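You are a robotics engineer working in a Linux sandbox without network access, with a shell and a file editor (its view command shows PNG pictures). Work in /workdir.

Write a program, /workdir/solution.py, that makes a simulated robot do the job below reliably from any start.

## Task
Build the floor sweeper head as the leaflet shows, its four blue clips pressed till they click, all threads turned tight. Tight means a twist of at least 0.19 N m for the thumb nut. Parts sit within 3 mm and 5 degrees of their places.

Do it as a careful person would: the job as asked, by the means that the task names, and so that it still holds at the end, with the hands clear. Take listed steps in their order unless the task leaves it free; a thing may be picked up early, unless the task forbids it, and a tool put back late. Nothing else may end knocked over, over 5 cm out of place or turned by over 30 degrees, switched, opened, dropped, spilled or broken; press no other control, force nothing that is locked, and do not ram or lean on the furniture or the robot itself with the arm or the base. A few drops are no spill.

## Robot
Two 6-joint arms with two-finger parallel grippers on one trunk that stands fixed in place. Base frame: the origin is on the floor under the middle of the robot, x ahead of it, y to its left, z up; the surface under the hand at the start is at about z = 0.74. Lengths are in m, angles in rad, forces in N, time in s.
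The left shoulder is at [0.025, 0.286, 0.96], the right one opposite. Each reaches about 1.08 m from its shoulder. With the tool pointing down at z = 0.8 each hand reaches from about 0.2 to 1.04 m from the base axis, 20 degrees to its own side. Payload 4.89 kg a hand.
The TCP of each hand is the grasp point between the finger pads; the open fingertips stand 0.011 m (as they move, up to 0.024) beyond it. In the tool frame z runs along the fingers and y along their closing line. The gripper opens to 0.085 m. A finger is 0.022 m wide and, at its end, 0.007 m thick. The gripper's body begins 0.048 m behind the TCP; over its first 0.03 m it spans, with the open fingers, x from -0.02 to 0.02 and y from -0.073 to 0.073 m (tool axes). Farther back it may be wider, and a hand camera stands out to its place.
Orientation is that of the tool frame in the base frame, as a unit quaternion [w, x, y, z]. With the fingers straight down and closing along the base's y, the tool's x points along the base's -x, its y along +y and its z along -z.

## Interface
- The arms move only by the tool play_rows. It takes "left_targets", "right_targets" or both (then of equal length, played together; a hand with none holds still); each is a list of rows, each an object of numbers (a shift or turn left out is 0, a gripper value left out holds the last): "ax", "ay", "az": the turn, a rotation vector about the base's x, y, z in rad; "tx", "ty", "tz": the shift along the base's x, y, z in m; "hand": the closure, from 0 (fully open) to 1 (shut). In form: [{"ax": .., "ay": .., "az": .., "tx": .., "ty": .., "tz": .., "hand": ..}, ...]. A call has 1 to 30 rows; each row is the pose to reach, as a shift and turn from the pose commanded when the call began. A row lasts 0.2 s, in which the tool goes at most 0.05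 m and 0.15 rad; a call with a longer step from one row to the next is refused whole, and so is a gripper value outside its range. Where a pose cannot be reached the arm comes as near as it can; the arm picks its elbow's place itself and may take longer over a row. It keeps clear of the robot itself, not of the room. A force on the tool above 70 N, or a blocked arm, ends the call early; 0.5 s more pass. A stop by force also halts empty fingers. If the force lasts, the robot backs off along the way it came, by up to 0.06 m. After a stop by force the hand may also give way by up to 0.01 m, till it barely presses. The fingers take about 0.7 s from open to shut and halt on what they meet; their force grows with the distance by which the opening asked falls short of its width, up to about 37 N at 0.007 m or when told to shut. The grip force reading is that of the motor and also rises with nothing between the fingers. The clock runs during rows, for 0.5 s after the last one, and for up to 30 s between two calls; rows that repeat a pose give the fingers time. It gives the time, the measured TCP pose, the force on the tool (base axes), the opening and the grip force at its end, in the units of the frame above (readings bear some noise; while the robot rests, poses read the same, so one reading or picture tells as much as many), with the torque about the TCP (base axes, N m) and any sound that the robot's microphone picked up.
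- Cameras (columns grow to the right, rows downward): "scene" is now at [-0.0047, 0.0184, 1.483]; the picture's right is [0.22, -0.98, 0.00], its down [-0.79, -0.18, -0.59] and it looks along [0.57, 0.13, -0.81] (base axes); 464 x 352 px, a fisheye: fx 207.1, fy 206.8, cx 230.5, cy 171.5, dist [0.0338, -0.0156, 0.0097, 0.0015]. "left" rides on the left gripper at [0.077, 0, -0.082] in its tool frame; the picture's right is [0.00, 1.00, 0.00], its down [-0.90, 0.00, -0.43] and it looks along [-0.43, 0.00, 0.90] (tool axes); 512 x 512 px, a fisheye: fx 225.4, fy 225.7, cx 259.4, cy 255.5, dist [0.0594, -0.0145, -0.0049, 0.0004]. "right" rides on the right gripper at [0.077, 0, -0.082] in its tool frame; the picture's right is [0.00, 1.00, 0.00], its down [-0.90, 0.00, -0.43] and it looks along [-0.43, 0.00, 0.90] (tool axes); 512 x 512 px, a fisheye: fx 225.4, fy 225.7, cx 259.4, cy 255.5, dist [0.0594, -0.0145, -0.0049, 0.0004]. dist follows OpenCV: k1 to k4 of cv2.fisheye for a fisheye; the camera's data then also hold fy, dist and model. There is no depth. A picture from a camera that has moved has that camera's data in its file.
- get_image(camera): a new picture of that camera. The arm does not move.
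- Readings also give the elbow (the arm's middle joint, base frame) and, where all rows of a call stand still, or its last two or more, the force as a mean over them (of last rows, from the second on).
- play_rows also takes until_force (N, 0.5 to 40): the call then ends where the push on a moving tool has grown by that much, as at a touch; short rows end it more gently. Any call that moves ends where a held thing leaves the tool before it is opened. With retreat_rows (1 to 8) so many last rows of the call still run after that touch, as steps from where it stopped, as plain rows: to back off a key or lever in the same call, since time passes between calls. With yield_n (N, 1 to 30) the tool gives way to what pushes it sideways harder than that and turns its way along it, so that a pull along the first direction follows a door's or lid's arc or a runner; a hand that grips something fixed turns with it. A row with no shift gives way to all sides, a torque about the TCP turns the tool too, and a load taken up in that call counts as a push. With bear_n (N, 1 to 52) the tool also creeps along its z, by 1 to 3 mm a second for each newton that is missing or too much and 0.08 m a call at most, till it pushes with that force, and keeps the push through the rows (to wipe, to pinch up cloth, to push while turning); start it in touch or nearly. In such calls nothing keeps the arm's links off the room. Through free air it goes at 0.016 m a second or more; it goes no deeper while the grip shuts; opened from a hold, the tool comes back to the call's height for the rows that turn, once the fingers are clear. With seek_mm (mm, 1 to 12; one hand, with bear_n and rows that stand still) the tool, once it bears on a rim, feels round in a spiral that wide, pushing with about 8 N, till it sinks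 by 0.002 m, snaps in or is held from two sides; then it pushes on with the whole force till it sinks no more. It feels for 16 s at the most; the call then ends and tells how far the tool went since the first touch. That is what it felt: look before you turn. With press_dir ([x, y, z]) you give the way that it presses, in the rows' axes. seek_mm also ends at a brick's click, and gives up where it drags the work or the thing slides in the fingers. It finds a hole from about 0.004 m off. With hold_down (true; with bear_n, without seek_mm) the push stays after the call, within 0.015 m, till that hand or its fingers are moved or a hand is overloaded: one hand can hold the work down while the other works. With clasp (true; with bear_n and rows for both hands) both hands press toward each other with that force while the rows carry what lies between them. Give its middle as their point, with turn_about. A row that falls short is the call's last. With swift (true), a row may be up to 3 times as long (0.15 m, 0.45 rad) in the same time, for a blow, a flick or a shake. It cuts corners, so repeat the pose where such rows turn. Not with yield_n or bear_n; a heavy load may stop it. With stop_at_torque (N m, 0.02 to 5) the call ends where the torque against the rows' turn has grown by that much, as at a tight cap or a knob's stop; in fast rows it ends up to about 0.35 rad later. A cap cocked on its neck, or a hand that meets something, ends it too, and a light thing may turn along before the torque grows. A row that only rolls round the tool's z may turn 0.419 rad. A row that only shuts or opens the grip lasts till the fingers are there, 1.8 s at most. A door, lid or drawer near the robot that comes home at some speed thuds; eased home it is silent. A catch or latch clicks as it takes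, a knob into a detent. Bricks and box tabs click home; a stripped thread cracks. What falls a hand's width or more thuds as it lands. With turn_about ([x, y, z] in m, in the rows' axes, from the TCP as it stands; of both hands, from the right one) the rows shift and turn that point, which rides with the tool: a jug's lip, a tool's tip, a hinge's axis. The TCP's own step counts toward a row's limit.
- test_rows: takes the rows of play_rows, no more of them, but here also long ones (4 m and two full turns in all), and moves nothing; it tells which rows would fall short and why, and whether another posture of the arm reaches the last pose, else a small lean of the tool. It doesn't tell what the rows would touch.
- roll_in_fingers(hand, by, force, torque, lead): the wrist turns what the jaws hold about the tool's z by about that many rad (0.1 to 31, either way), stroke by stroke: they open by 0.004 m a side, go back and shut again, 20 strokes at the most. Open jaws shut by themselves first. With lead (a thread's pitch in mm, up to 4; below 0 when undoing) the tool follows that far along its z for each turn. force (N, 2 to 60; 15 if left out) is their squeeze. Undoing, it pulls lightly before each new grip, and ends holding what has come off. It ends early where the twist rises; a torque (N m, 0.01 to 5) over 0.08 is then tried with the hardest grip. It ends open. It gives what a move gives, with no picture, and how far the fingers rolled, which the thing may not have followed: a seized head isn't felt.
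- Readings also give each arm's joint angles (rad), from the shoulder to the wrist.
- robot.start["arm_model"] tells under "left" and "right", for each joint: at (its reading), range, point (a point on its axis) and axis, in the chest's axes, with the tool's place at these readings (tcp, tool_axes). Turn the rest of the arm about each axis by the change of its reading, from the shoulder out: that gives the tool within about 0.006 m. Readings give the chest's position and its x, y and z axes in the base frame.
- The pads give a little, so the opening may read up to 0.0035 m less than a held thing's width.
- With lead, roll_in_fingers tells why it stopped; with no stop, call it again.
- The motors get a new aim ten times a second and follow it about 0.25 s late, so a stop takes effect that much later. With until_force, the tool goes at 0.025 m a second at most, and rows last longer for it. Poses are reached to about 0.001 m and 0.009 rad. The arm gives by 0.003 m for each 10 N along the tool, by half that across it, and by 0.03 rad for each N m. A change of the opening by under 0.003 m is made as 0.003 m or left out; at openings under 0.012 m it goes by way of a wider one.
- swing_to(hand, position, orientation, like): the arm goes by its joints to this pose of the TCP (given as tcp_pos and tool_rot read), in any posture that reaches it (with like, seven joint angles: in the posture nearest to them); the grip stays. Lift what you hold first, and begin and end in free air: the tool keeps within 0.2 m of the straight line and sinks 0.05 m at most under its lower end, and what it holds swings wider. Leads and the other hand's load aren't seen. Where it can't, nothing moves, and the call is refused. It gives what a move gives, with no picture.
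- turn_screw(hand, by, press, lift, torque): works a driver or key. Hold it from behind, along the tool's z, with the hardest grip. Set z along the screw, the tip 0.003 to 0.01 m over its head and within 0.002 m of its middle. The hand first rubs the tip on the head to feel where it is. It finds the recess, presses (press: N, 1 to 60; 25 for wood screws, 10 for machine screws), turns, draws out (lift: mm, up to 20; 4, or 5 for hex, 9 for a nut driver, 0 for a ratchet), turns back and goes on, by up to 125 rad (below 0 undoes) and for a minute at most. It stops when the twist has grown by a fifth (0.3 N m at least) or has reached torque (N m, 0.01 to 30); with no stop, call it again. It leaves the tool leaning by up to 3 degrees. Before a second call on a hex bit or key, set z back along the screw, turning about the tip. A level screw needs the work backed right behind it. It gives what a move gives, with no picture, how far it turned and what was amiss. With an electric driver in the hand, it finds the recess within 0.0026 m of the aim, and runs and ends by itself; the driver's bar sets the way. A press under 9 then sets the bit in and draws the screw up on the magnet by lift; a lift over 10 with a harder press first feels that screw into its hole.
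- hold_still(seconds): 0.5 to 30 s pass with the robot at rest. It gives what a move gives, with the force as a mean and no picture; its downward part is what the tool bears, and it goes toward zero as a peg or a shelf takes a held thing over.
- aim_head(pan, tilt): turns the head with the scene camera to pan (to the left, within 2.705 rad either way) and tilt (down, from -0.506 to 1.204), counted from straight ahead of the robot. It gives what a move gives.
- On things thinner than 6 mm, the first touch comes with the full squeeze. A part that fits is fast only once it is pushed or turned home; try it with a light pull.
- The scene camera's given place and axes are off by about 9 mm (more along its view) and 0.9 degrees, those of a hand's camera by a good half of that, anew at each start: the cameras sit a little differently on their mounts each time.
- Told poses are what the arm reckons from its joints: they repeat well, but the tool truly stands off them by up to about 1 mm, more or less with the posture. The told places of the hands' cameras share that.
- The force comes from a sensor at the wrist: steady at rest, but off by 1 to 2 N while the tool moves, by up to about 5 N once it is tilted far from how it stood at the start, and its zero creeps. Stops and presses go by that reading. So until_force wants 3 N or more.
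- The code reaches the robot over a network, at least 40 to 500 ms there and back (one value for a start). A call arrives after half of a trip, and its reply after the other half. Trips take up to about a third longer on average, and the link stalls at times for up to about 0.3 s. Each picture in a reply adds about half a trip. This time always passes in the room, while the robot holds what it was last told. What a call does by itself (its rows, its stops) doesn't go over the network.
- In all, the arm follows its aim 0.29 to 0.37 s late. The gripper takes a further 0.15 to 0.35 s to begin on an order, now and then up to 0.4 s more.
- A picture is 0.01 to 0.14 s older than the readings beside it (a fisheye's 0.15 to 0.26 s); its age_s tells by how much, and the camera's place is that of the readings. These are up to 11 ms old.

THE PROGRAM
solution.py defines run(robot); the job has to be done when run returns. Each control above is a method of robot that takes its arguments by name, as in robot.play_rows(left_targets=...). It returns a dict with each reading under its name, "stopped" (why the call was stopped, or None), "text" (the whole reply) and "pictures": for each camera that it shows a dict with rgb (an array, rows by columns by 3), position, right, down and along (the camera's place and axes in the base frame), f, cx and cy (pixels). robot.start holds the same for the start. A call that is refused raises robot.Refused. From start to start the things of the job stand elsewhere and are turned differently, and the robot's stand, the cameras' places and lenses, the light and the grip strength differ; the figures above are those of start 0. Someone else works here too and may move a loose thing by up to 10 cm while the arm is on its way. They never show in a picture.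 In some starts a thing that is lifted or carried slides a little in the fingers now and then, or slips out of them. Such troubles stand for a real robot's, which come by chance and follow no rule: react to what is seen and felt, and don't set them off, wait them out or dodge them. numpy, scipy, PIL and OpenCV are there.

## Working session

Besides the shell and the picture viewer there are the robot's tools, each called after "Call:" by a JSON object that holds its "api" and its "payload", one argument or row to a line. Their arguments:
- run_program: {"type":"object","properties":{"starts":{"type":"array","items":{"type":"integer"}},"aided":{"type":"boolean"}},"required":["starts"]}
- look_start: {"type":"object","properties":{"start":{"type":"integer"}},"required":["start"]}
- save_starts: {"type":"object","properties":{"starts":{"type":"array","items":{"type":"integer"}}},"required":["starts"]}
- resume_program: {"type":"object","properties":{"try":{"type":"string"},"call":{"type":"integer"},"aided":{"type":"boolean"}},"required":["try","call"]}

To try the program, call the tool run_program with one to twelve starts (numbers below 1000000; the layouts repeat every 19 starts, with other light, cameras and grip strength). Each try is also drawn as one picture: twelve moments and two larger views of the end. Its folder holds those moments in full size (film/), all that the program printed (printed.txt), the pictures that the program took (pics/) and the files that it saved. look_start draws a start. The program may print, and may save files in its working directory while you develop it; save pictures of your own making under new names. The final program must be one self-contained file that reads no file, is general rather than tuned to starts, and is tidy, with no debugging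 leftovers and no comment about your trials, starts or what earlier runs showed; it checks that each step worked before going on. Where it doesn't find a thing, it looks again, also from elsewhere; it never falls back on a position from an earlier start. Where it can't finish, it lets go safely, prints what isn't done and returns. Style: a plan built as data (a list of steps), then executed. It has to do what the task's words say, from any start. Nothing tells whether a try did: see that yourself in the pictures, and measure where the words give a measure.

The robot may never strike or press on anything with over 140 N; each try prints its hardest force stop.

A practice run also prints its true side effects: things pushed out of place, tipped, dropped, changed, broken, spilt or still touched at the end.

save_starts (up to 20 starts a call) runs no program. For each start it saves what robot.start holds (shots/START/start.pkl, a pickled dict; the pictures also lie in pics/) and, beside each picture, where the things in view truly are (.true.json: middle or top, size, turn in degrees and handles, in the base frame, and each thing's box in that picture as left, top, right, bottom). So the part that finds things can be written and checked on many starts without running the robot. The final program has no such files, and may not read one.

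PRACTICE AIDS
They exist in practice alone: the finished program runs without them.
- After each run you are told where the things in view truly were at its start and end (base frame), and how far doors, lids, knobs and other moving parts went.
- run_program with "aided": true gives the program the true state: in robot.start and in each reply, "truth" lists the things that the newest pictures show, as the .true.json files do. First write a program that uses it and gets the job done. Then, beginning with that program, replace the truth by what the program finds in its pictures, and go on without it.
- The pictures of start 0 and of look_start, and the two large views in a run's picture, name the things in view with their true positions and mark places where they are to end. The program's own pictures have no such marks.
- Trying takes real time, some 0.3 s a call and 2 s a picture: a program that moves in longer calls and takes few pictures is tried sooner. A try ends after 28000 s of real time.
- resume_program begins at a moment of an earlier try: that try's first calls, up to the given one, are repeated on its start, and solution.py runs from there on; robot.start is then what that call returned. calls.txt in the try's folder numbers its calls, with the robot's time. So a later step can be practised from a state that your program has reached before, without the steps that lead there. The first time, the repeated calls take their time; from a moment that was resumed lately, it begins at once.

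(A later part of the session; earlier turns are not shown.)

```bash
cd /workdir && cat src/55_find.py
```

```text
# ---------------------------------------------------------------- finding loose parts

PILE = 125 * MM  # how high over the board a dropped part may lie
ANY_TURNS = Rotation.from_quat(np.random.default_rng(0).normal(size=(800, 4))).as_matrix()


def table_white(views, chassis):
    """The colour cast of the table in front of the board in these views."""
    points = place(chassis, level_grid((-0.2, -0.14), (-0.2, 0.2), TABLE_Z, 0.01).reshape(-1, 3))
    colours = [view.sample(view.rgb, view.project(points)[None])[0][view.clear(points)] for view in views]
    return np.median(np.vstack(colours), 0) / WHITE_LEVEL


def resting(kind, rest):
    """The pose that rests the kind on z = 0 with its middle on the z axis."""
    turn = pose(turn=rest)
    return shifted(turn, -np.r_[place(turn, kind.shape.middle)[:2], lowest([(kind.shape, turn)])])


def squared(shape, T):
    """The pose T with the shape lying flat on a face, if it all but does."""
    axis = np.abs(T[2, :3]).argmax()
    turn = np.cross(T[:3, axis] * np.sign(T[2, axis]), Z)
    middle = place(T, shape.middle)
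    return pose(middle, turn) @ pose(-middle) @ T if norm(turn) * shape.radius < MM else T


@functools.lru_cache(maxsize=None)
def probes(kind):
    """Points inside the kind's shape, and points beside it."""
    shape = kind.shape
    shell, count = max(8 * MM, 0.12 * shape.radius), int(80 + shape.radius / MM)
    cloud = np.random.default_rng(0).uniform(shape.low - shell, shape.high + shell, (20000, 3))
    distance = shape.distance(cloud)
    return cloud[distance < 0][:count], cloud[(distance > 3 * MM) & (distance < shell)][:3 * count // 2]


def placements(kind, grid, filled, cell, levels):
    """(score, rest, pose) for the flat placements of the kind that match the filled voxels best, the best first."""
    rim = int((1.2 * kind.shape.radius + 12 * MM) / cell) + 1
    padded = np.pad(filled, ((rim, rim), (rim, rim), (0, 2 * rim)), constant_values=0.0)
    strides, values = np.array(padded.strides) // padded.itemsize, padded.ravel()
    spots = np.argwhere(ndimage.maximum_filter(filled.max(2), 3) > 0.25)
    origins = ((spots + rim) @ strides[:2])[:, None]
    found = []
    for rest, level in itertools.product(kind.rests if len(spots) else (), levels):
        T = resting(kind, rest)
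        sweep = np.pi if rest in (UPRIGHT, ON_HEAD) else 2 * np.pi
        for yaw in np.arange(0, sweep, min(15 * DEG, 1.5 * cell / kind.shape.radius)):
            inside, beside = (place(pose(turn=Z * yaw) @ T, points) for points in probes(kind))
            inner, outer = (np.round((points + Z * (level - grid[0, 0, 0, 2])) / cell).astype(int)
                            for points in (inside, beside[beside[:, 2] > 0]))
            inner[:, 2], outer[:, 2] = inner[:, 2].clip(0), outer[:, 2].clip(0)
            scores = values[origins + inner @ strides].mean(1)
            good = np.flatnonzero(scores > 0.1)
            if len(good):
                scores = scores[good] - 0.6 * values[origins[good] + outer @ strides].mean(1)
                x, y, _ = grid[(*spots[good[scores.argmax()]], 0)]
                found.append((scores.max(), rest, pose((x, y, level), Z * yaw) @ T))
    return sorted(found, key=lambda item: -item[0])


class Outline:
    """The patch that a part makes in a view: `own` marks its pixels, `possible` all those that it may cover."""

    def __init__(self, view, own, possible, depth):
        self.view, self.depth = view, depth
        rim = np.argwhere(own & ~ndimage.binary_erosion(own))[:, ::-1]
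        self.rim = rim[::len(rim) // 120 + 1]
        self.nearest = ndimage.distance_transform_edt(~possible, return_distances=False, return_indices=True)[::-1]

    def pulls(self, points):
        """What draws a part's edge points into the patch and out to its rim: points, slopes and lengths in pixels."""
        pixels, slopes = self.view.project_with_slopes(points)
        cells = np.clip(np.round(pixels), 0, len(self.depth) - 1).astype(int)
        columns, rows = cells.T
        seen = np.flatnonzero(norm(points - self.view.eye) < self.depth[rows, columns] + 3 * MM)
        closest = cKDTree(pixels).query(self.rim)[1]
        gaps = np.vstack([(self.nearest[:, rows, columns].T - cells)[seen], self.rim - pixels[closest]])
        index = np.r_[seen, closest]
        return points[index], np.einsum("kij,kj->ki", slopes[index], unit(gaps)), norm(gaps)


def fit_outlines(outlines, shape, T):
    """Moves the pose T, from far off, till the shape covers the outlines; gives the misfit and the pose."""
    samples, damping = shape.points[::len(shape.points) // 200 + 1], firmness(3 * MM, 3 * MM / shape.radius)
    for scale in (16, 12, 12, 8, 8, 6, 6, 4, 4, 3, 3, 2, 2):
        pulls = [outline.pulls(place(T, samples)) for outline in outlines]
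        points, slopes, gaps = (np.concatenate(each) for each in zip(*pulls))
        middle = place(T, shape.middle)
        rows, weights = np.hstack([slopes, np.cross(points - middle, slopes)]), 1 / (1 + (gaps / scale) ** 2)
        step = 1.5 * np.linalg.solve((rows.T * weights) @ rows + damping, (rows.T * weights) @ gaps)
        T = pose(middle + step[:3], step[3:]) @ pose(-middle) @ T
    return np.log1p((gaps / 2) ** 2).sum(), T


def fit_part(views, kind, guesses, others, prior):
    """The best fit of a part's edges: from the guesses, slid lengthwise or turned over."""
    shape = kind.shape
    middle = place(guesses[0], shape.middle)
    others = [(solid, T) for solid, T in others if solid.distance(place(inverse(T), middle)[None])[0] < 0.15]

    def best(starts, reaches=(5, 4, 3, 2, 1.5, 1.5)):
        fits = [fit_edges(views, shape, T, prior, others, reaches) for T in starts]
        LAST.append(sorted([(round(f.evidence), round(f.support, 2), int(np.abs(f.pose[2, :3]).argmax() * np.sign(f.pose[2,2]+0.5))) for f in fits])[::-1])  # DEV
        return max(fits, key=lambda fit: fit.evidence)

    fit, size = best(guesses), shape.high - shape.low
    for axis in np.eye(3)[size > 0.1]:
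        slid = best([fit.pose @ pose(axis * far * MM) for far in range(-55, 56, 5)], (2.5,))
        fit = best([fit.pose, slid.pose])
    turns = [pose(shape.middle, turn * np.pi / 2) @ pose(-shape.middle) for turn in (0 * X, X, 2 * X, -X, Y, -Y)]
    twins = [fit.pose @ turn for turn in turns if np.allclose(np.abs(turn[:3, :3]) @ size, size, atol=4.5 * MM)]
    return best(twins) if len(kind.rests) > 1 else fit


class Search:
    """Finds parts in a set of views, each against what is already known to be there."""

    def __init__(self, views, board, known):
        self.views, self.board = views, board
        self.solids = [(LEAFLET, board), (HOLDERS, board)]
        self.depths = [view.depth(self.solids) for view in views]
        self.explained = [np.zeros(view.rgb.shape[:2], bool) for view in views]
        self.table = [self.bare_table(view) for view in views]
        for thing in known:
            self.add(thing)

    def bare_table(self, view):
        """Where the picture shows the even white of the table, softly shaded at most."""
        light = view.shades[1]
        board = cv2.erode((view.depth([(BOARD, self.board)]) < 1).astype(np.uint8), np.ones((5, 5)))
        white = ((view.shades[0] == PALETTE.index(WHITE)) & (light > 0.5)).astype(np.float32)
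        white = cv2.erode(white, np.ones((3, 3)))
        smooth = cv2.GaussianBlur(light * white, (0, 0), 3) / (cv2.GaussianBlur(white, (0, 0), 3) + 1e-6)
        rough = cv2.GaussianBlur(np.abs(light / (smooth + 1e-6) - 1) * white, (0, 0), 2)
        return (board == 0) & (light > 0.5) & (rough < 0.02)

    def add(self, thing):
        self.solids.append(thing.solid)
        for view, depth, explained in zip(self.views, self.depths, self.explained):
            own = view.depth([thing.solid], 1.5 * MM)
            explained[own < depth - 8 * MM] = False
            explained |= (own < np.minimum(1, depth + 8 * MM)) & view.shows(thing.kind)
            np.minimum(depth, own, out=depth)

    def votes(self, kind, i):
        """For each pixel of a view: 1 where it may show a new part of the kind, -1 where it cannot, else 0."""
        new = ~self.explained[i] & ~(self.table[i] & (kind.colour == WHITE))
        return np.where(self.views[i].shows(kind), new, -1).astype(np.float32)

    def filled(self, kind, voxels):
        """For each voxel, how far the views that see it agree that it has the kind's colour, from -1 to 1."""
        total, weights = 0.0, 0.3
        flat = voxels.reshape(len(voxels), -1, 3)
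        for i, view in enumerate(self.views):
            if norm(flat[::4, ::4] - view.eye).min() < 0.42:
                pixels, distance = view.project(flat), norm(flat - view.eye)
                weight = view.sample(view.open_area, pixels) * (distance < view.sample(self.depths[i], pixels))
                weight *= (0.25 / distance) ** 3
                total, weights = total + weight * view.sample(self.votes(kind, i), pixels), weights + weight
        return np.broadcast_to(total / weights, flat.shape[:2]).reshape(voxels.shape[:-1])

    def match(self, kind, poses):
        """For each pose, how well the kind's colour fills the part there and stays out of its surroundings."""
        inside, beside = (self.filled(kind, np.array([place(T, points) for T in poses])) for points in probes(kind))
        return inside.mean(1) - 0.6 * beside.mean(1)

    def voxels(self, x, y, z, cell):
        heights = self.board[2, 3] + np.arange(*z, cell)
        return np.stack([level_grid(x, y, height, cell) for height in heights], 2)

    def best_views(self, shape, T):
        """The indices of the nearest views that show the shape at T."""
        middle, outline = place(T, shape.middle), place(T, shape.points[::9])
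        merits = [view.clear(outline, self.solids).mean() / norm(view.eye - middle) ** 2 for view in self.views]
        return [i for i in np.argsort(merits)[::-1][:4] if merits[i] > 0.15 * max(merits)]

    def patches(self, kind, x, y, top):
        """Ranges of x and y round the patches of the kind's colour, up to this height over the board."""
        cell = 5 * MM
        grid = level_grid(x, y, self.board[2, 3], cell)
        layers = (self.filled(kind, grid + Z * height) for height in np.arange(TABLE_Z + 7 * MM, top, 2 * cell))
        hits = functools.reduce(np.maximum, layers) > 0.25
        labels, _ = ndimage.label(ndimage.binary_dilation(hits, iterations=2))
        rim = np.array([-0.3, 0.3]) * kind.shape.radius
        return [(grid[piece][[0, -1], 0, 0] + rim, grid[piece][0, [0, -1], 1] + rim)
                for piece in ndimage.find_objects(labels) if hits[piece].sum() * cell >= kind.shape.radius]

    def lying_flat(self, kind, x, y):
        """The best fit of a part that lies flat on the table or the board within the ranges, or None."""
        cell = 6 * MM if kind is SWEEPER_HOOD else 2.5 * MM
        top = max(highest([(kind.shape, resting(kind, rest))]) for rest in kind.rests)
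        grid = self.voxels(x, y, (TABLE_Z + MM, top + 9 * MM), cell)
        guesses = placements(kind, grid, self.filled(kind, grid), cell, self.board[2, 3] + np.array([TABLE_Z, 0]))
        if not guesses or guesses[0][0] < 0.45:
            return None
        tried, spot = [], place(guesses[0][2], kind.shape.middle)
        for score, rest, T in guesses:
            rivals = [between(P, T) for other, P in tried if other == rest]
            fresh = all(norm(step[:3]) > 6 * MM or norm(step[3:]) > 20 * DEG for step in rivals)
            near = norm(place(T, kind.shape.middle) - spot) < 0.6 * kind.shape.radius + 5 * MM
            if fresh and near and len(rivals) < 4 and score > 0.7 * guesses[0][0]:
                tried.append((rest, T))
        views = [self.views[i] for i in self.best_views(kind.shape, tried[0][1])]
        prior = firmness((5 * MM, 5 * MM, MM), (2 * DEG, 2 * DEG, 8 * DEG))
        return fit_part(views, kind, [T for _, T in tried], self.solids, prior)

    def lying_anyhow(self, kind, x, y):
        """The best fit of a part in any pose within the ranges, or None."""
        shape, cell = kind.shape, 7 * MM if kind is SWEEPER_HOOD else 4 * MM
        grid = self.voxels(x, y, (TABLE_Z + 2 * MM, PILE), cell)
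        labels, count = ndimage.label(self.filled(kind, grid) > 0.45)
        if not count:
            return None
        cloud = grid[labels == 1 + np.bincount(labels.ravel())[1:].argmax()]
        starts = [pose(cloud.mean(0), turn) @ pose(-shape.middle) for turn in ANY_TURNS]
        starts = [starts[i] for i in np.argsort(-self.match(kind, starts))[:24]]
        chosen, outlines = self.best_views(shape, starts[0]), []
        for i in chosen:
            view, votes = self.views[i], self.votes(kind, i)
            pieces, _ = ndimage.label(ndimage.binary_opening((votes > 0) & (view.open_area > 0), np.ones((3, 3))))
            columns, rows = np.clip(view.project(cloud), 0, len(pieces) - 1).astype(int).T
            own = np.isin(pieces, pieces[rows, columns]) & (pieces > 0)
            outlines.append(Outline(view, own, (votes >= 0) | (view.open_area == 0), self.depths[i]))
        if not outlines:
            return None
        guesses = []
        for _, T in sorted((fit_outlines(outlines, shape, T) for T in starts), key=lambda rough: rough[0]):
            if all(shape.distance(place(inverse(P) @ T, shape.corners)).max() > 2 * MM for P in guesses):
                guesses.append(T)
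        return fit_part([self.views[i] for i in chosen], kind, guesses[:8], self.solids, firmness(4 * MM, 8 * DEG))

    def best_in(self, kind, x, y, anyhow):
        """The likeliest part within the ranges, with its merit, or None if there is no likely one."""
        fits = [self.lying_flat(kind, x, y)]
        if anyhow and not (fits[0] and fits[0].support > 0.55):
            fits.append(self.lying_anyhow(kind, x, y))
        options = []
        for fit in filter(None, fits):
            thing, match = Thing(kind, squared(kind.shape, fit.pose)), self.match(kind, [fit.pose])[0]
            LOG.append((kind.name, round(float(match), 2), LAST[-1][:3], thing.pose, round(fit.support, 2)))  # DEV
            free = clearance([thing.solid], self.solids[2:] + [(TABLE, self.board)]) > -3 * MM
            if free and fit.support > 0.3 and match * fit.support > (0.18 if anyhow else 0.28):
                options.append((fit.evidence * match, thing, match * fit.support))
        return max(options, key=lambda option: option[0])[1:] if options else None

    def find(self, kind, number, x, y, anyhow=False):
        """Up to number parts of the kind within the ranges of x and y; they count as known from then on."""
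        patches = self.patches(kind, x, y, PILE if anyhow else 19 * MM)
        bests = [self.best_in(kind, *patch, anyhow) for patch in patches]
        found = []
        while len(found) < number and any(bests):
            found.append(max(filter(None, bests), key=lambda best: best[1])[0])
            self.add(found[-1])
            for i, best in enumerate(bests):
                if len(found) < number and best and norm(best[0].middle - found[-1].middle) < 2 * kind.shape.radius:
                    bests[i] = self.best_in(kind, *patches[i], anyhow)
        return found
LOG = []  # DEV
LAST = []  # DEV
```

```bash
cd /workdir && cat src/60_plan.py src/65_steps.py
```

```text
# ---------------------------------------------------------------- what stands on the bench, and how to grip it

class Bench:
    """The board, the chassis, the parts fitted to it (by step) and the loose ones, as far as they are known."""

    def __init__(self, board):
        self.board, self.chassis = board, Thing(BASE, board)
        self.fitted, self.loose = {}, []
        self.inspected = None  # the arm and the thing that it has just looked at
        self.doubts = []  # tool poses at which a grip has failed
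        self.reviewed = False  # whether the fitted parts have been looked over since the last one went on

    def things(self, *without):
        return [thing for thing in (self.chassis, *self.fitted.values(), *self.loose) if thing not in without]

    def solids(self, *without):
        fixtures = [(shape, self.board) for shape in (TABLE, BOARD, HOLDERS, LEAFLET)]
        return fixtures + [thing.solid for thing in self.things(*without)]

    def missing(self, kind):
        return kind.number - sum(thing.kind is kind for thing in self.things())

    def strays(self):
        """The loose things that lie on the chassis."""
        return [thing for thing in self.loose
                if np.abs(place(inverse(self.chassis.pose), thing.middle)[:2]).max() < 0.1]

    def seat(self, step, yaw=0.0, height=0.0):
        return self.chassis.pose @ pose(np.array(step.seat) * MM + Z * height, Z * yaw)

    def fit(self, step, thing):
        self.loose.remove(thing)
        self.fitted[step], self.doubts, self.reviewed = Thing(step.kind, self.seat(step)), [], False

    def correct(self, chassis):
        """Takes the chassis, with all that is fitted to it, to stand level at this pose."""
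        change = pose(chassis[:3, 3], heading(chassis) * Z) @ inverse(self.chassis.pose)
        for thing in (self.chassis, *self.fitted.values()):
            thing.pose = change @ thing.pose

    @property
    def free_height(self):
        """The height above which nothing stands but the leaflet."""
        return highest([thing.solid for thing in self.things()]) + 13 * MM


@dataclass(eq=False)
class Grasp:
    """The tool's pose in the frame of a kind of part, the width between the fingers, and what speaks against it."""
    kind: Kind
    tool: np.ndarray
    width: float
    cost: float

    @property
    def opening(self):
        return max(self.width + 4 * MM, 12 * MM)

    def own_room(self):
        return self.room(np.eye(4), [(self.kind.shape, np.eye(4))])

    def room(self, T, solids):
        """The clearance of the slightly opened gripper when it takes this grasp of a part at T."""
        return clearance([(gripper(self.opening), T @ self.tool)], solids, 5 * MM)


@functools.lru_cache(maxsize=None)
def grasps(kind):
    """Every way of gripping the kind at its sites, from all round the closing line and at a few depths."""
    found = []
    for rank, (line, point, width) in enumerate(kind.sites):
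        line, point, width = np.array(line, float), np.array(point) * MM, width * MM
        first = -Z if abs(line @ Z) < 0.5 else X
        for angle, side, back in itertools.product(np.arange(0, 360, 10) * DEG, (1, -1), (0, 2, 4, 6)):
            along = Rotation.from_rotvec(line * angle).apply(first)
            axes = np.column_stack([np.cross(side * line, along), side * line, along])
            tool = pose(point - along * (tip_reach(width) + (back - 2.5) * MM), axes)
            found.append(Grasp(kind, tool, width, 0.1 * rank + back))
    return found


def slant(T):
    """The angle between the tool's fingers and straight down."""
    return np.pi - tilt(T)


def fitting_grasps(kind, steepest=1 * DEG):
    """The grasps from above that can put the kind on its seat."""
    return [grasp for grasp in grasps(kind) if slant(grasp.tool) < steepest and grasp.own_room > MM]


def crowding(gap):
    """What it costs to have so little clearance."""
    return np.interp(gap / MM, (0.0, 0.5, 1.5, 3.0, 5.0), (np.inf, 6.0, 1.5, 0.5, 0.0))


def strain(arm, *poses):
    """What it costs the arm to take these poses, and others a hand's breadth above them."""
    joints = [arm.linkage.joints(shifted(T, Z * rise)) for T in poses for rise in (0, 0.1)]
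    if any(j is None for j in joints):
        return np.inf
    return max(0.3 * abs(j[5]) + 2 * max(0.0, 0.7 - j[2]) + max(0.0, abs(j[4] - np.pi / 2) - 0.6) for j in joints)


# ---------------------------------------------------------------- choosing the next move

DETOUR = 6.0


@dataclass
class Move:
    """An arm takes a thing by a grasp. It may hand it to the other arm, which takes a second grasp of it at a
    meeting pose. Then the thing goes on its seat, turned by yaw, or else to a place on the board."""
    cost: float
    arm: Arm
    thing: Thing
    grasp: Grasp
    yaw: float = 0.0
    place: np.ndarray = None
    second: Grasp = None
    meeting: np.ndarray = None


def cheapest(moves):
    return min((move for move in moves if move and np.isfinite(move.cost)), key=lambda move: move.cost, default=None)


def takings(bench, arms, thing, choices, solids):
    """The moves by which an arm can take the thing where it lies with one of these grasps, the cheapest first."""
    moves = []
    for grasp in choices:
        T = thing.pose @ grasp.tool
        if slant(T) > 56 * DEG or abs(T[2, 1]) > 0.3 or grasp.own_room < MM:
            continue
        extras = [strain(arm, T) - 1.5 * arm.side * (T[1, 3] - bench.board[1, 3]) - 2 * (bench.inspected == (arm, thing))
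                  for arm in arms]
        if np.isfinite(min(extras)):
            doubt = sum(np.abs(between(T, failed) / np.repeat((4 * MM, 15 * DEG), 3)).max() < 1 for failed in bench.doubts)
            cost = grasp.cost + crowding(grasp.room(thing.pose, solids)) + 4 * doubt
            moves += [Move(cost + extra, arm, thing, grasp) for arm, extra in zip(arms, extras)]
    return sorted((move for move in moves if np.isfinite(move.cost)), key=lambda move: move.cost)


def seating(bench, arm, grasp, step, solids):
    """The cost and the yaw of the best way round in which the arm can seat a part that it holds by this grasp."""
    options = [(np.inf, 0.0)]
    for yaw in np.arange(step.ways) * 2 * np.pi / step.ways:
        target = bench.seat(step, yaw, (step.drop + step.proud) * MM)
        cost = strain(arm, target @ grasp.tool) + 6 * slant(grasp.tool)
        if np.isfinite(cost):
            options.append((cost + crowding(grasp.room(target, solids)), yaw))
    return min(options)


def direct_move(bench, arms, thing, step, solids):
    """The best way of taking the thing straight to its seat."""
    best = None
    for steepest in (1 * DEG, 31 * DEG):
        for move in takings(bench, arms, thing, fitting_grasps(thing.kind, steepest), solids):
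            if best is None or move.cost < best.cost:
                more, yaw = seating(bench, move.arm, move.grasp, step, solids)
                best = cheapest([best, replace(move, cost=move.cost + more, yaw=yaw)])
        if best:
            break
    return best


def meeting(giver, first, second):
    """The cost and the part's pose at which the two hands best hold it by these grasps, each from its own side."""
    across, centre = unit(first.tool[:3, 2] - second.tool[:3, 2]), (first.tool[:3, 3] + second.tool[:3, 3]) / 2
    options = [(np.inf, None)]
    for yaw in np.array([0, -20, 20, -40, 40]) * DEG:
        line = -giver.side * np.array([-np.sin(yaw), np.cos(yaw), 0])
        lined_up = Rotation.align_vectors([line], [across])[0]
        for spin, x in itertools.product(np.arange(0, 360, 15) * DEG, (0.48, 0.6)):
            turn = (Rotation.from_rotvec(line * spin) * lined_up).as_matrix()
            T = pose(np.array([x, 0.0, 1.02]) - turn @ centre, turn)
            giving, taking = T @ first.tool, T @ second.tool
            steepest = max(slant(giving), slant(taking))
            if steepest < 95 * DEG:
                cost = strain(giver, giving, backed(giving, 0.1)) + steepest
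                if np.isfinite(cost):
                    options.append((cost + strain(giver.partner, taking, backed(taking, 0.1)), T))
    return min(options, key=lambda option: option[0])


def handover_move(bench, arms, thing, step, solids):
    """The best way of getting a long thing that lies on its side or head to its seat, by way of the other hand."""
    if thing.kind.shape.radius < 50 * MM or tilt(thing.pose) < 45 * DEG:
        return None
    seats = {(arm, grasp): seating(bench, arm.partner, grasp, step, solids)
             for arm in arms for grasp in fitting_grasps(thing.kind) if grasp.cost < 2}
    pairs = []
    for move in takings(bench, arms, thing, grasps(thing.kind), solids):
        lean = 3 * slant(thing.pose @ move.grasp.tool)
        pairs += [replace(move, cost=DETOUR + move.cost + lean + second.cost + cost, second=second, yaw=yaw)
                  for (arm, second), (cost, yaw) in seats.items() if arm is move.arm and np.isfinite(cost)]
    found = []
    for move in sorted(pairs, key=lambda move: move.cost)[:400]:
        apart = clearance(*([(gripper(grasp.opening + 8 * MM), grasp.tool)] for grasp in (move.grasp, move.second)))
        if apart > 10 * MM and len(found) < 8:
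            cost, T = meeting(move.arm, move.grasp, move.second)
            found += [replace(move, cost=move.cost + cost / 2, meeting=T)] * bool(np.isfinite(cost))
    return cheapest(found)


def resting_poses(grasp):
    """The rests in which a part held by this grasp can be set down, the most upright first."""
    rests = [resting(grasp.kind, rest) @ pose(turn=half * Z) for rest in grasp.kind.rests for half in (0, np.pi)]
    level = [T for T in rests if slant(T @ grasp.tool) < 52 * DEG and abs((T @ grasp.tool)[2, 1]) < 0.05]
    return sorted(level, key=tilt)


def free_place(bench, arm, grasp, rest, solids):
    """A pose on the board, with room all round, at which the arm can set a part down in this rest."""
    shape = grasp.kind.shape
    spots = level_grid((-0.08, 0.19), (-0.39, 0.4), 0.0, 0.03).reshape(-1, 3)
    points = place(bench.board, spots + 3 * MM * Z)
    free = np.min([solid.distance(place(inverse(T), points)) for solid, T in solids[2:]], 0)
    merit = np.minimum(free, shape.radius + 0.05) - 0.06 * norm(spots - (-0.03, 0.15 * arm.side, 0))
    for spot in spots[np.argsort(-merit)[:30]]:
        turned = [pose(spot, Z * yaw) @ rest for yaw in np.arange(0, 360, 30) * DEG]
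        on_board = [bench.board @ T for T in turned if BOARD.distance(place(T, shape.corners) * (1, 1, 0) - 5 * MM * Z).max() < -4 * MM]
        costs = [strain(arm, T @ grasp.tool) for T in on_board]
        for T in (on_board[i] for i in np.argsort(costs) if np.isfinite(costs[i])):
            if clearance([(shape, T)], solids[2:]) > 12 * MM and grasp.room(T, solids[2:]) > 4 * MM and grasp.room(T, solids[:2]) > MM:
                return T
    return None


def side_move(bench, arms, thing, solids):
    """The best way of setting the thing down at a free place, as nearly upright as one grasp can get it."""
    options = []
    for move in takings(bench, arms, thing, grasps(thing.kind), solids):
        for rest in resting_poses(move.grasp)[:1]:
            floor = crowding(move.grasp.room(rest, [(TABLE, pose(-TABLE_Z * Z))]) - 0.5 * MM)
            lean = max(slant(T @ move.grasp.tool) for T in (thing.pose, rest))
            options += [(round(tilt(rest)), DETOUR + move.cost + floor + lean, move, rest)] * bool(np.isfinite(floor))
    for _, cost, move, rest in sorted(options, key=lambda option: option[:2])[:10]:
        spot = free_place(bench, move.arm, move.grasp, rest, solids)
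        if spot is not None:
            return replace(move, cost=cost, place=spot)
    return None


def own_move(bench, arms, thing, step, solids):
    """The best move of the thing itself: to its seat, by one hand or two, or else to a better place and rest."""
    move = direct_move(bench, arms, thing, step, solids) or handover_move(bench, arms, thing, step, solids)
    if move is None or move.cost > DETOUR + 2 and move.second is None:
        aside = side_move(bench, arms, thing, solids)
        onward = aside and direct_move(bench, arms, Thing(thing.kind, aside.place), step, solids)
        move = cheapest([move, aside and replace(aside, cost=aside.cost + (onward.cost if onward else DETOUR))])
    return move


def clearing_move(bench, arms, thing, step):
    """The best way of taking a loose neighbour away that hampers the thing."""
    gaps = {other: clearance([thing.solid], [other.solid], 0.05) for other in bench.loose if other is not thing}
    moves = []
    for other in sorted((other for other in gaps if gaps[other] < 0.045), key=gaps.get)[:3]:
        aside = side_move(bench, arms, other, bench.solids(other))
        if aside:
            onward = own_move(bench, arms, thing, step, bench.solids(thing, other))
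            moves.append(replace(aside, cost=aside.cost + (onward.cost if onward else 5 * DETOUR + gaps[other] / MM)))
    return cheapest(moves)


def next_move(bench, arms, step):
    """The best move toward doing the step; what lies on the chassis comes first."""
    strays = bench.strays()
    things = [thing for thing in strays or bench.loose if thing.kind is step.kind]
    if strays and not things:
        return cheapest(side_move(bench, arms, thing, bench.solids(thing)) for thing in strays)
    move = cheapest(direct_move(bench, arms, thing, step, bench.solids(thing)) for thing in things)
    if move is None or move.cost > DETOUR + 2:
        move = cheapest(own_move(bench, arms, thing, step, bench.solids(thing)) for thing in things)
    if move is None or move.cost > DETOUR + 2:
        move = cheapest([move] + [clearing_move(bench, arms, thing, step) for thing in things])
    return move


# ---------------------------------------------------------------- the plan

@dataclass(eq=False)
class Step:
    """One part to be fitted. All in mm: seat is its place in the chassis's frame; entry is how far above the seat it
    first meets what takes it, drop how far above the seat it is let go, and proud how far above the seat it comes
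    to rest before its finish. It fits in so many ways round, and it may cover what was fitted before."""
    kind: Kind
    seat: tuple
    entry: float
    drop: float = 0.0
    proud: float = 0.0
    finish: str = None
    ways: int = 2
    covers: bool = False

    def __str__(self):
        return f"{self.kind.name} at x {self.seat[0]:g}, y {self.seat[1]:g} mm on the chassis"


CORNERS = [(x, y) for y in (80, -80) for x in (27.25, -27.25)]
PLAN = ([Step(BEARING_BLOCK, (x, y, 4), entry=10) for x, y in CORNERS]
        + [Step(BRUSH_ROLLER, (x, 0, 1.4), entry=14) for x in (27.25, -27.25)]
        + [Step(BEARING_CLIP, (x, y, 23.3), entry=7, proud=1.2, finish="click") for x, y in CORNERS]
        + [Step(ROLLER_COMB, (x, 0, 4), entry=10, drop=6.5) for x in (53.3, -53.3)]
        + [Step(DUST_BOX, (x, 0, 4), entry=9) for x in (78.85, -78.85)]
        + [Step(SWEEPER_HOOD, (0, 0, 4.3), entry=78, covers=True), Step(POLE_BRACKET, (0, 0, 61.5), entry=21)]
        + [Step(THUMB_NUT, (0, y, 69.7), entry=13, proud=6.3, finish="screw", ways=8) for y in (55, -55)])

CLICK_FORCES = (28, 36)  # N
TIGHT = 0.28  # N m
MOST_TROUBLES, MOST_MOVES = 8, 24  # for each step
```

```bash
cd /workdir && cat src/70_job.py src/90_run.py
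```

```text
# ---------------------------------------------------------------- getting about, and looking round

class Scout:
    """The two arms over the bench: how they travel and what they see there."""

    def __init__(self, robot):
        readings = dict(robot.start)
        self.arms = left, right = [Arm(robot, readings, name) for name in ("left", "right")]
        left.partner, right.partner = right, left
        self.bench = None
        self.shifts = itertools.cycle((0.04, -0.03, 0.0))

    def above(self, arm, T, gap=None):
        """The tool pose T, raised till the hand and what it holds are clear of everything on the bench."""
        free = self.bench.free_height if self.bench else BENCH_Z + 0.12
        return shifted(T, Z * max(0.0, free - lowest(arm.solids(T, gap))))

    def travel(self, arm, T, gap=None):
        """Takes the hand to T over everything on the bench, and round the leaflet and the other hand."""
        obstacles = arm.partner.solids(arm.partner.pose) + ([(LEAFLET, self.bench.board)] if self.bench else [])
        least = 0.6 * min(clearance(arm.solids(P), obstacles) for P in (arm.aim, T)) - MM
        raised = functools.partial(self.above, arm)
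        for pull in (0 * X, -0.08 * X, 0.12 * arm.side * Y, -0.16 * X):
            stops = [arm.aim] + [shifted(raised(P), pull) for P in (arm.aim, T) if pull.any()] + [T]
            legs = [arm.route(A, B, raised) for A, B in itertools.pairwise(stops)]
            if all(legs) and all(clearance(arm.solids(P), obstacles) >= least for leg in legs for P in leg):
                return arm.follow(sum(legs, []), gap)
        raise Trouble(f"there is no free way for the {arm.name} hand")

    def park(self, arm):
        spot = upright_tool((0.42, 0.5 * arm.side, 1.0))
        if norm(arm.aim[:3, 3] - spot[:3, 3]) > 0.02:
            self.travel(arm, spot)

    def go(self, arm, T, gap=None):
        self.park(arm.partner)
        self.travel(arm, T, gap)

    def lookout(self, arm, point, yaws, rise=0.0):
        """A tool pose over the point, at the first of these yaws that the arm can take, or as near as it can get."""
        toward = unit((arm.base - point) * (1, 1, 0))
        for back, yaw in itertools.product(np.arange(0, 0.4, 0.02), yaws):
            T = shifted(self.above(arm, upright_tool(point + back * toward, yaw), FULL_GAP), Z * rise)
            if arm.reaches(T) and clearance(arm.solids(T, FULL_GAP), [(LEAFLET, self.bench.board)]) > 10 * MM:
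                return T
        raise Trouble(f"the {arm.name} hand cannot look there")

    def view_from(self, arm, T):
        self.go(arm, T, FULL_GAP)
        return arm.look()

    def views_of(self, arm, point, yaw):
        """Pictures of a place from two sides, the last with the tool over it at this yaw."""
        aside = np.copysign(80 * DEG, -np.sin(yaw))
        return [self.view_from(arm, self.lookout(arm, point, yaws)) for yaws in ((yaw + aside, yaw - aside), (yaw, 0.0))]

    def sweep(self, arm, shift=0.0):
        """Pictures of the arm's half of the table."""
        board = self.bench.board
        spots = ((0.16, 0.06), (0.16, 0.24), (0.14, 0.42), (0.02, 0.44), (0.02, 0.28), (0.02, 0.14))
        points = [place(board, (x - 2 * max(shift, 0), (y + shift) * arm.side, 0)) for x, y in spots]
        return [self.view_from(arm, self.lookout(arm, point, [heading(board)], 0.06)) for point in points]

    def spot_chassis(self):
        """Roughly where the chassis is."""
        for arm, x, y in zip(itertools.cycle(self.arms), (0.62, 0.66, 0.72, 0.52, 0.6), (0.1, -0.05, 0.2, -0.2, 0.35)):
            fit = find_chassis(self.view_from(arm, upright_tool((x, y, 1.0))))
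            if fit.support > 0.3:
                return np.r_[fit.pose[:2, 3], BENCH_Z]
        raise Trouble("the chassis is not to be seen")

    def calibrate(self, arm, centre):
        """Learns from the chassis how the hand's camera sits and tints; gives the chassis's pose."""
        ahead = unit((centre - arm.base) * (1, 1, 0))
        for height in (0.14, 0.17, 0.2):
            spot, bearing = centre - 0.03 * ahead + height * Z, np.arctan2(ahead[1], ahead[0])
            poses = [upright_tool(spot, bearing + yaw * DEG, pitch * DEG)
                     for yaw, pitch in ((0, 0), (-95, 0), (-40, 30), (40, 30), (95, 0))]
            views = [self.view_from(arm, T) for T in poses if arm.reaches(T)]
            mount, chassis, support = calibration(views) if len(views) > 2 else (None, None, 0.0)
            if support > 0.3:
                arm.mount, arm.white = mount, table_white(views, chassis)
                return chassis
        raise Trouble(f"the {arm.name} camera does not make out the chassis")

    def get_bearings(self):
        """Finds the chassis, calibrates the cameras on it, and finds the loose parts."""
        centre, views = self.spot_chassis(), []
        for arm in self.arms:
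            chassis = self.calibrate(arm, centre)
            self.bench = Bench(nudged(chassis, between(chassis, self.bench.board) / 2) if self.bench else chassis)
            views += self.sweep(arm)
        self.survey(views)

    def survey(self, views):
        """Finds all loose parts anew: first those that lie flat, then any that lie on something."""
        bench = self.bench
        KEEP_VIEWS("survey", views, bench)
        bench.loose, bench.inspected = [], None
        search = Search(views, bench.board, bench.things())
        x, y, _ = bench.board[:3, 3]
        for (levels, least), kind in itertools.product(((FLAT_LEVELS, 0.3), (ALL_LEVELS, 0.15)), LARGEST_FIRST):
            if bench.missing(kind):
                bench.loose += search.find(kind, bench.missing(kind), (x - 0.3, x + 0.33), (y - 0.62, y + 0.62), levels, least)
        TRACE("found", [(t.kind.name.split()[-1], show(t.middle), round(tilt(t.pose) / DEG)) for t in bench.loose])

    def measure(self, views, thing, shift=(1.5 * MM, 1.5 * MM, MM)):
        """Fits a thing that should be where it is thought to be."""
        shape, others = thing.kind.shape, self.bench.solids(thing)[3:]
        fit = fit_edges(views, shape, thing.pose, firmness(shift, 3 * DEG), others, (4, 3, 2, 1.5, 1.5))
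        TRACE("measure", thing.kind.name, show(between(thing.pose, fit.pose)), round(fit.support, 2), fit.count)
        KEEP("measure", views[-1], [(thing.kind, fit.pose)])
        return fit

    def stands(self, views, thing, least=0.35):
        """Whether colour and edges show the thing at its pose; None if too little of that place is in sight."""
        coloured, seen, whole = sum(view.tally(thing, self.bench.solids(thing)[3:]) for view in views)
        if seen <= 0.25 * whole:
            return None
        fit = self.measure(views, thing)
        TRACE("   colour", round(coloured / seen, 2), "seen", round(seen / whole, 2))
        return bool(coloured > 0.4 * seen and fit.support > least and Thing(thing.kind, fit.pose).fills(thing.pose))

    def review(self, views):
        """Strikes off the fitted parts that have left their seats."""
        for step, thing in list(self.bench.fitted.items()):
            if not step.finish and self.stands(views, thing, 0.2) is False:
                print(f"The {step} has left its seat.")
                del self.bench.fitted[step]

    def look_again(self, step):
        """Takes stock of the whole bench, from other places than the last time; the step may have done itself."""
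        views, shift = [], next(self.shifts)
        for arm in self.arms:
            near = self.views_of(arm, self.bench.chassis.middle, -arm.side * 80 * DEG)
            views += near + self.sweep(arm, shift)
        self.review(near)
        if not step.finish and self.stands(near, seated := Thing(step.kind, self.bench.seat(step)), 0.45):
            self.bench.fitted[step] = seated
        self.survey(views)

    def inspect(self, arm, thing, yaw=0.0):
        """Looks at a loose thing closely and corrects its pose; it may have been moved, or be gone."""
        bench, spot = self.bench, thing.middle
        views = self.views_of(arm, spot, yaw)
        KEEP_VIEWS("inspect", views, bench)
        search = Search(views, bench.board, bench.things(thing))
        level = lowest([thing.solid]) - bench.board[2, 3]
        levels = FLAT_LEVELS + (level,) * bool(level > 2.5 * MM)
        bench.inspected = arm, thing
        for reach, levels, least in ((0.02, levels, 0.25), (0.12, FLAT_LEVELS, 0.3), (0.12, ALL_LEVELS, 0.2)):
            span = np.array([-1, 1]) * (reach + thing.kind.shape.radius)
            for found in search.find(thing.kind, 1, spot[0] + span, spot[1] + span, levels, least):
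                TRACE("inspect", thing.kind.name, reach, len(levels), "moved", show(found.middle - spot), "tilt", round(tilt(found.pose) / DEG), LOG[-1][1:3], LOG[-1][4])
                thing.pose = found.pose
                if norm(found.middle - spot) > 25 * MM:
                    bench.inspected = None
                return
            fit = thing in bench.strays() and self.measure(views, thing, 3 * MM)
            if fit and fit.support > 0.35:
                thing.pose = fit.pose
                return
        KEEP("gone", views[0], [(thing.kind, thing.pose)]); KEEP("gone2", views[1], [(thing.kind, thing.pose)])
        bench.loose.remove(thing)
        raise Trouble(f"a {thing.kind.name} is no longer where it was")

    def sight_chassis(self, view, others=()):
        """Corrects the pose of the chassis, which has some play in its stops, if enough of it shows."""
        bench = self.bench
        others = bench.solids(bench.chassis)[4:] + list(others)
        prior = firmness((1.5 * MM, 1.5 * MM, 0.4 * MM), (0.1 * DEG, 0.1 * DEG, 0.3 * DEG))
        fit = fit_edges([view], CHASSIS, bench.chassis.pose, prior, others, (3, 2, 1.5, 1.5), bench.board)
        TRACE("   chassis", show(between(bench.board, fit.pose)), round(fit.support, 2), fit.count)
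        if fit.support > 0.3 and fit.count > 150:
            bench.correct(fit.pose)

    def sight(self, arm, slide):
        """Corrects the pose of the held part, which may have slid so far, and the chassis's; tells whether it could."""
        view, tool, shape = arm.look(), arm.pose, arm.held.kind.shape
        pads, start = place(tool, 20 * MM * Z), arm.carried.pose
        sure = np.array([(shape.radius / 0.05) ** 2, 0.3, 0.3]) * MM
        down = np.abs(tool[2, :3]) * (1, 0, 1)

        def fit_from(T, reaches):
            axes, lever = tool[:3, :3], T[:3, 3] - pads
            spread = np.block([[axes, np.cross(axes.T, lever).T], [np.zeros((3, 3)), axes]])
            play = np.linalg.inv(firmness(sure + slide * down, (0.3 * DEG, slide / (50 * MM), 0.3 * DEG)))
            return fit_edges([view], shape, T, np.linalg.inv(spread @ play @ spread.T), (), reaches)

        fit = fit_from(start, (8, 5, 3, 2, 1.5, 1.5))
        if fit.support < 0.33:
            starts = [pose(pads - sink * MM * Z, tool[:3, 1] * angle * DEG) @ pose(-pads) @ start
                      for sink in (0, 4, 8, 12) for angle in range(-30, 31, 6)]
            rough = max((fit_from(T, (4, 2)) for T in starts), key=lambda fit: fit.evidence)
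            other = fit_from(rough.pose, (3, 2, 1.5, 1.5))
            TRACE("   wide", show(between(fit.pose, other.pose)), round(fit.support, 2), fit.count, round(other.support, 2), other.count)
            fit = other if other.support * other.count > 1.25 * fit.support * fit.count else fit
        TRACE("sight", show(between(arm.held.pose, inverse(tool) @ fit.pose)), round(fit.support, 2), fit.count)
        KEEP("sight", view, [(arm.held.kind, fit.pose)], tool=tool, gap=arm.gap)
        if fit.support > 0.2:
            arm.held.pose = inverse(tool) @ fit.pose
            if norm(tool[:3, 3] - self.bench.chassis.middle) < 0.17:
                self.sight_chassis(view, [(shape, fit.pose)])
        return fit.support > 0.2


# ---------------------------------------------------------------- doing the job

class Job(Scout):
    """Carries out a plan, step by step."""

    def __init__(self, robot):
        super().__init__(robot)
        self.origin = None  # where the part in hand was taken from

    def pick(self, arm, thing, grasp):
        bench, T, self.origin = self.bench, thing.pose @ grasp.tool, thing.pose
        spare = min(grasp.room(thing.pose, bench.solids(thing)[2:]), grasp.own_room + 3 * MM)
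        gap = grasp.opening + np.clip(spare - 1.5 * MM, 0, 3.5 * MM) * (1 if grasp.width < 5 * MM else 2)
        up = unit(Z - T[2, 1] * T[:3, 1])
        near = shifted(T, 35 * MM * up)
        bench.doubts.append(T)
        bench.inspected = None
        self.go(arm, self.above(arm, near, gap), gap)
        if up[2] < 0.999 and arm.feel(near) or arm.feel(T) and norm(between(arm.pose, T)[:3]) > 1.5 * MM:
            raise Trouble(f"the fingers met something on the way to a {thing.kind.name}")
        arm.take(thing, grasp)
        stray = thing in bench.strays()
        bench.loose.remove(thing)
        if stray and arm.feel(near, 6.0):
            bench.loose.append(arm.release())
            raise Trouble(f"the {thing.kind.name} does not come loose")
        bench.doubts.pop()

    def let_go(self, arm):
        """Leaves the held part where it is and rises; gives the part."""
        thing = arm.release()
        self.bench.loose.append(thing)
        arm.move(self.above(arm, arm.aim))
        return thing

    def set_down(self, arm, spot):
        self.go(arm, self.above(arm, spot @ inverse(arm.held.pose)))
        self.sight(arm, 4 * MM)
        arm.feel(shifted(spot, -6 * MM * Z) @ inverse(arm.held.pose))
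        self.let_go(arm)

    def hand_over(self, giver, meeting, grasp):
        taker = giver.partner
        self.go(giver, meeting @ inverse(giver.held.pose))
        if not self.sight(giver, 4 * MM):
            raise Trouble(f"the {giver.held.kind.name} is not in the fingers as it was")
        thing = giver.carried
        self.travel(taker, backed(thing.pose @ grasp.tool, 0.1), grasp.opening + 8 * MM)
        taker.move(backed(thing.pose @ grasp.tool, 0.035))
        view = taker.look()
        fit = fit_edges([view], thing.kind.shape, thing.pose, firmness(1.5 * MM, DEG), giver.solids(giver.pose)[:1])
        TRACE("handover", show(between(thing.pose, fit.pose)), round(fit.support, 2), fit.count)
        KEEP("handover", view, [(thing.kind, fit.pose)])
        if fit.support > 0.3:
            thing.pose = fit.pose
        taker.move(backed(thing.pose @ grasp.tool, 0.025))
        if taker.feel(thing.pose @ grasp.tool):
            raise Trouble(f"the {taker.name} hand met something on the way to the {thing.kind.name}")
        taker.take(thing, grasp)
        giver.release()
        giver.move(backed(giver.aim, 0.1))

    def seat(self, arm, step, yaw):
        """Brings the held part down on its seat."""
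        name, goal = step.kind.name, (step.drop + step.proud) * MM
        hover, enough = (step.entry + 4) * MM, goal + min(2.5 * MM, (step.entry * MM - goal) / 2)

        def tool_at(height):
            return self.bench.seat(step, yaw, height) @ inverse(arm.held.pose)

        def too_high():
            TRACE("   height", show(between(self.bench.seat(step, yaw), arm.carried.pose)), arm.readings[arm.name + "_force"])
            return arm.carried.pose[2, 3] > self.bench.seat(step, yaw, enough)[2, 3]

        self.go(arm, self.above(arm, tool_at(hover)))
        if not self.sight(arm, 4 * MM):
            raise Trouble(f"the {name} is not in the fingers as it was")
        for _ in range(2):
            if arm.feel(tool_at(hover)):
                raise Trouble(f"the {name} met something above its seat")
            arm.settle()
            self.sight(arm, 1.5 * MM)
            arm.feel(tool_at(hover - MM))
            if not arm.feel(tool_at(goal if step.drop else goal - 3 * MM), 5.0) or not too_high():
                return
            for options in ({}, {"seek_mm": 3}):
                arm.press(9, rows=2, **options)
                if not too_high():
                    return
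        raise Trouble(f"the {name} does not go into its seat")

    def confirm(self, arm, thing, seat):
        """Makes sure that the part that has just been let go is where it should be."""
        thing.pose = seat
        arm.grip(FULL_GAP)
        if not self.stands([arm.look()], thing):
            self.inspect(arm, thing, tool_yaw(arm.aim))
            if not thing.fills(seat):
                raise Trouble(f"the {thing.kind.name} does not sit in its place")

    def click(self, arm, step, clip, _):
        """Presses on a clip with the shut fingertips till it snaps."""
        T = upright_tool(np.r_[clip.middle[:2], highest([clip.solid]) + tip_reach(0.0)], tool_yaw(arm.aim))
        arm.move(self.above(arm, T, 0.0), 0.0)
        arm.move(shifted(T, 8 * MM * Z))
        arm.feel(shifted(T, -4 * MM * Z))
        for force in CLICK_FORCES:
            if "snap" not in arm.sounds:
                arm.press(force)
                TRACE("pressed", force, show(between(T, arm.pose)), arm.sounds)
        arm.move(self.above(arm, arm.aim))
        if "snap" not in arm.sounds:
            raise Trouble("the clip did not click")

    def screw(self, arm, step, nut, axis):
        """Runs a nut down its stud till it is tight; one that binds on the way is taken off again."""
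        bench, width, yaw, turned = self.bench, 25.6 * MM, tool_yaw(arm.aim), 0.0

        def reach_for(base):
            T = upright_tool((*axis[:2], base + 3 * MM + tip_reach(width)), yaw)
            self.go(arm, self.above(arm, T), width + 10 * MM)
            if arm.feel(T):
                raise Trouble("the fingers met something on the way to the nut")

        for _ in range(3):
            reach_for(nut.pose[2, 3])
            stopped, limit = "", turned + 2 * np.pi * (nut.pose[2, 3] - bench.seat(step)[2, 3] + 2 * MM) / MM
            while not stopped and turned < limit:
                more, stopped = arm.roll(min(25.0, limit - turned + 0.2), TIGHT)
                turned += more
                TRACE("rolled", round(turned, 1), stopped, show(arm.pose))
            arm.move(self.above(arm, arm.aim), FULL_GAP)
            nut.pose = shifted(nut.pose, Z * max(-turned / (2 * np.pi) * MM, bench.seat(step)[2, 3] - nut.pose[2, 3]))
            nut.pose = self.measure([arm.look()], nut, (0.2 * MM, 0.2 * MM, 4 * MM)).pose
            if "torque asked for" in stopped:
                if nut.fills(bench.seat(step)):
                    return
                break
        reach_for(nut.pose[2, 3])
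        arm.roll(-min(31.0, turned + 3), 2 * TIGHT)
        nut.pose = bench.seat(step, height=step.proud * MM)
        raise Trouble("the nut did not run down tight")

    def advance(self, step):
        """Makes the next move toward the step: a close look, the moving of a part, or the fitting itself."""
        bench = self.bench
        for thing in bench.loose:
            if thing.kind is step.kind and not step.finish and thing.fills(bench.seat(step)):
                return bench.fit(step, thing)
        move = next_move(bench, self.arms, step)
        if move is None:
            raise Trouble(f"no {step.kind.name} is to be had")
        arm, thing = move.arm, move.thing
        if bench.inspected != (arm, thing):
            return self.inspect(arm, thing, tool_yaw(thing.pose @ move.grasp.tool))
        TRACE("move", arm.name, thing.kind.name, "cost", round(move.cost, 1), "grasp", move.grasp.width, move.grasp.cost, round(slant(thing.pose @ move.grasp.tool) / DEG), "at", show(thing.pose), "aside" * (move.place is not None), "handover" * bool(move.second))
        if step.covers and move.place is None and not bench.reviewed:
            bench.reviewed, bench.inspected = True, None
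            return self.review(self.views_of(arm, bench.chassis.middle, -arm.side * 80 * DEG))
        self.pick(arm, thing, move.grasp)
        if move.place is not None:
            return self.set_down(arm, move.place)
        if move.second:
            self.hand_over(arm, move.meeting, move.second)
            arm = arm.partner
        arm.sounds = ""
        self.seat(arm, step, move.yaw)
        thing = self.let_go(arm)
        axis = thing.middle
        self.confirm(arm, thing, bench.seat(step, move.yaw, step.proud * MM))
        if step.finish:
            getattr(self, step.finish)(arm, step, thing, axis)
        bench.fit(step, thing)

    def free_hands(self):
        """Gets both hands empty and clear of the bench; gives the parts that slipped out, where they may lie."""
        lost = []
        for arm in sorted(self.arms, key=lambda arm: bool(arm.held)):
            if arm.held and not arm.spans(arm.grasp.width):
                thing = arm.release()
                thing.pose = pose((*thing.middle[:2], self.bench.board[2, 3]), heading(thing.pose) * Z)
                lost.append((arm, thing))
                self.bench.loose.append(thing)
            elif not arm.held and arm.gap < FULL_GAP - 5 * MM:
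                arm.release()
            if clearance(arm.solids(arm.pose), arm.partner.solids(arm.partner.pose), 0.05) < 0.05 and not arm.held:
                arm.feel(backed(arm.aim, 0.1), 10.0)
            raised = self.above(arm, arm.aim)
            if raised[2, 3] > arm.aim[2, 3] + MM and arm.feel(raised, 10.0) and arm.held:
                self.let_go(arm)
            arm.settle()
        for arm in self.arms:
            if arm.held:
                rests = resting_poses(arm.grasp)
                spots = (free_place(self.bench, arm, arm.grasp, rest, self.bench.solids()) for rest in rests)
                self.set_down(arm, next((spot for spot in spots if spot is not None), self.origin))
        return lost

    def recover(self, step, thorough):
        for arm, thing in self.free_hands():
            self.inspect(arm, thing)
        if thorough or self.bench.missing(step.kind):
            self.look_again(step)

    def withdraw(self):
        """Leaves the bench with empty hands."""
        for action in [self.free_hands] * bool(self.bench) + [functools.partial(self.park, arm) for arm in self.arms]:
            try:
                action()
            except Trouble as trouble:
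                print(f"While withdrawing, {trouble}.")

    def carry_out(self, plan):
        """Works at the first step of the plan that is not done, till all are."""
        moves, troubles, shaken = collections.Counter(), collections.Counter(), False
        while step := next((step for step in plan if step not in self.bench.fitted), None):
            if moves[step] == MOST_MOVES or troubles[step] == MOST_TROUBLES:
                raise Trouble(f"the {step} could not be fitted")
            moves[step] += 1
            try:
                if shaken:
                    self.recover(step, troubles[step] % 2 == 0)
                else:
                    CHECKPOINT(self, plan.index(step), moves[step])
                    self.advance(step)
                shaken = False
            except Trouble as trouble:
                print(f"{step}: {trouble}.")
                troubles[step] += 1
                shaken = True


def run(robot):
    job = Job(robot)
    try:
        job.get_bearings()
        job.carry_out(PLAN)
    except Trouble as trouble:
        print(f"Giving up: {trouble}.")
    finally:
        job.withdraw()
    undone = [step for step in PLAN if not job.bench or step not in job.bench.fitted]
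    for step in undone:
        print(f"Not done: {step}.")
    if not undone:
        print("The sweeper head is built.")
```

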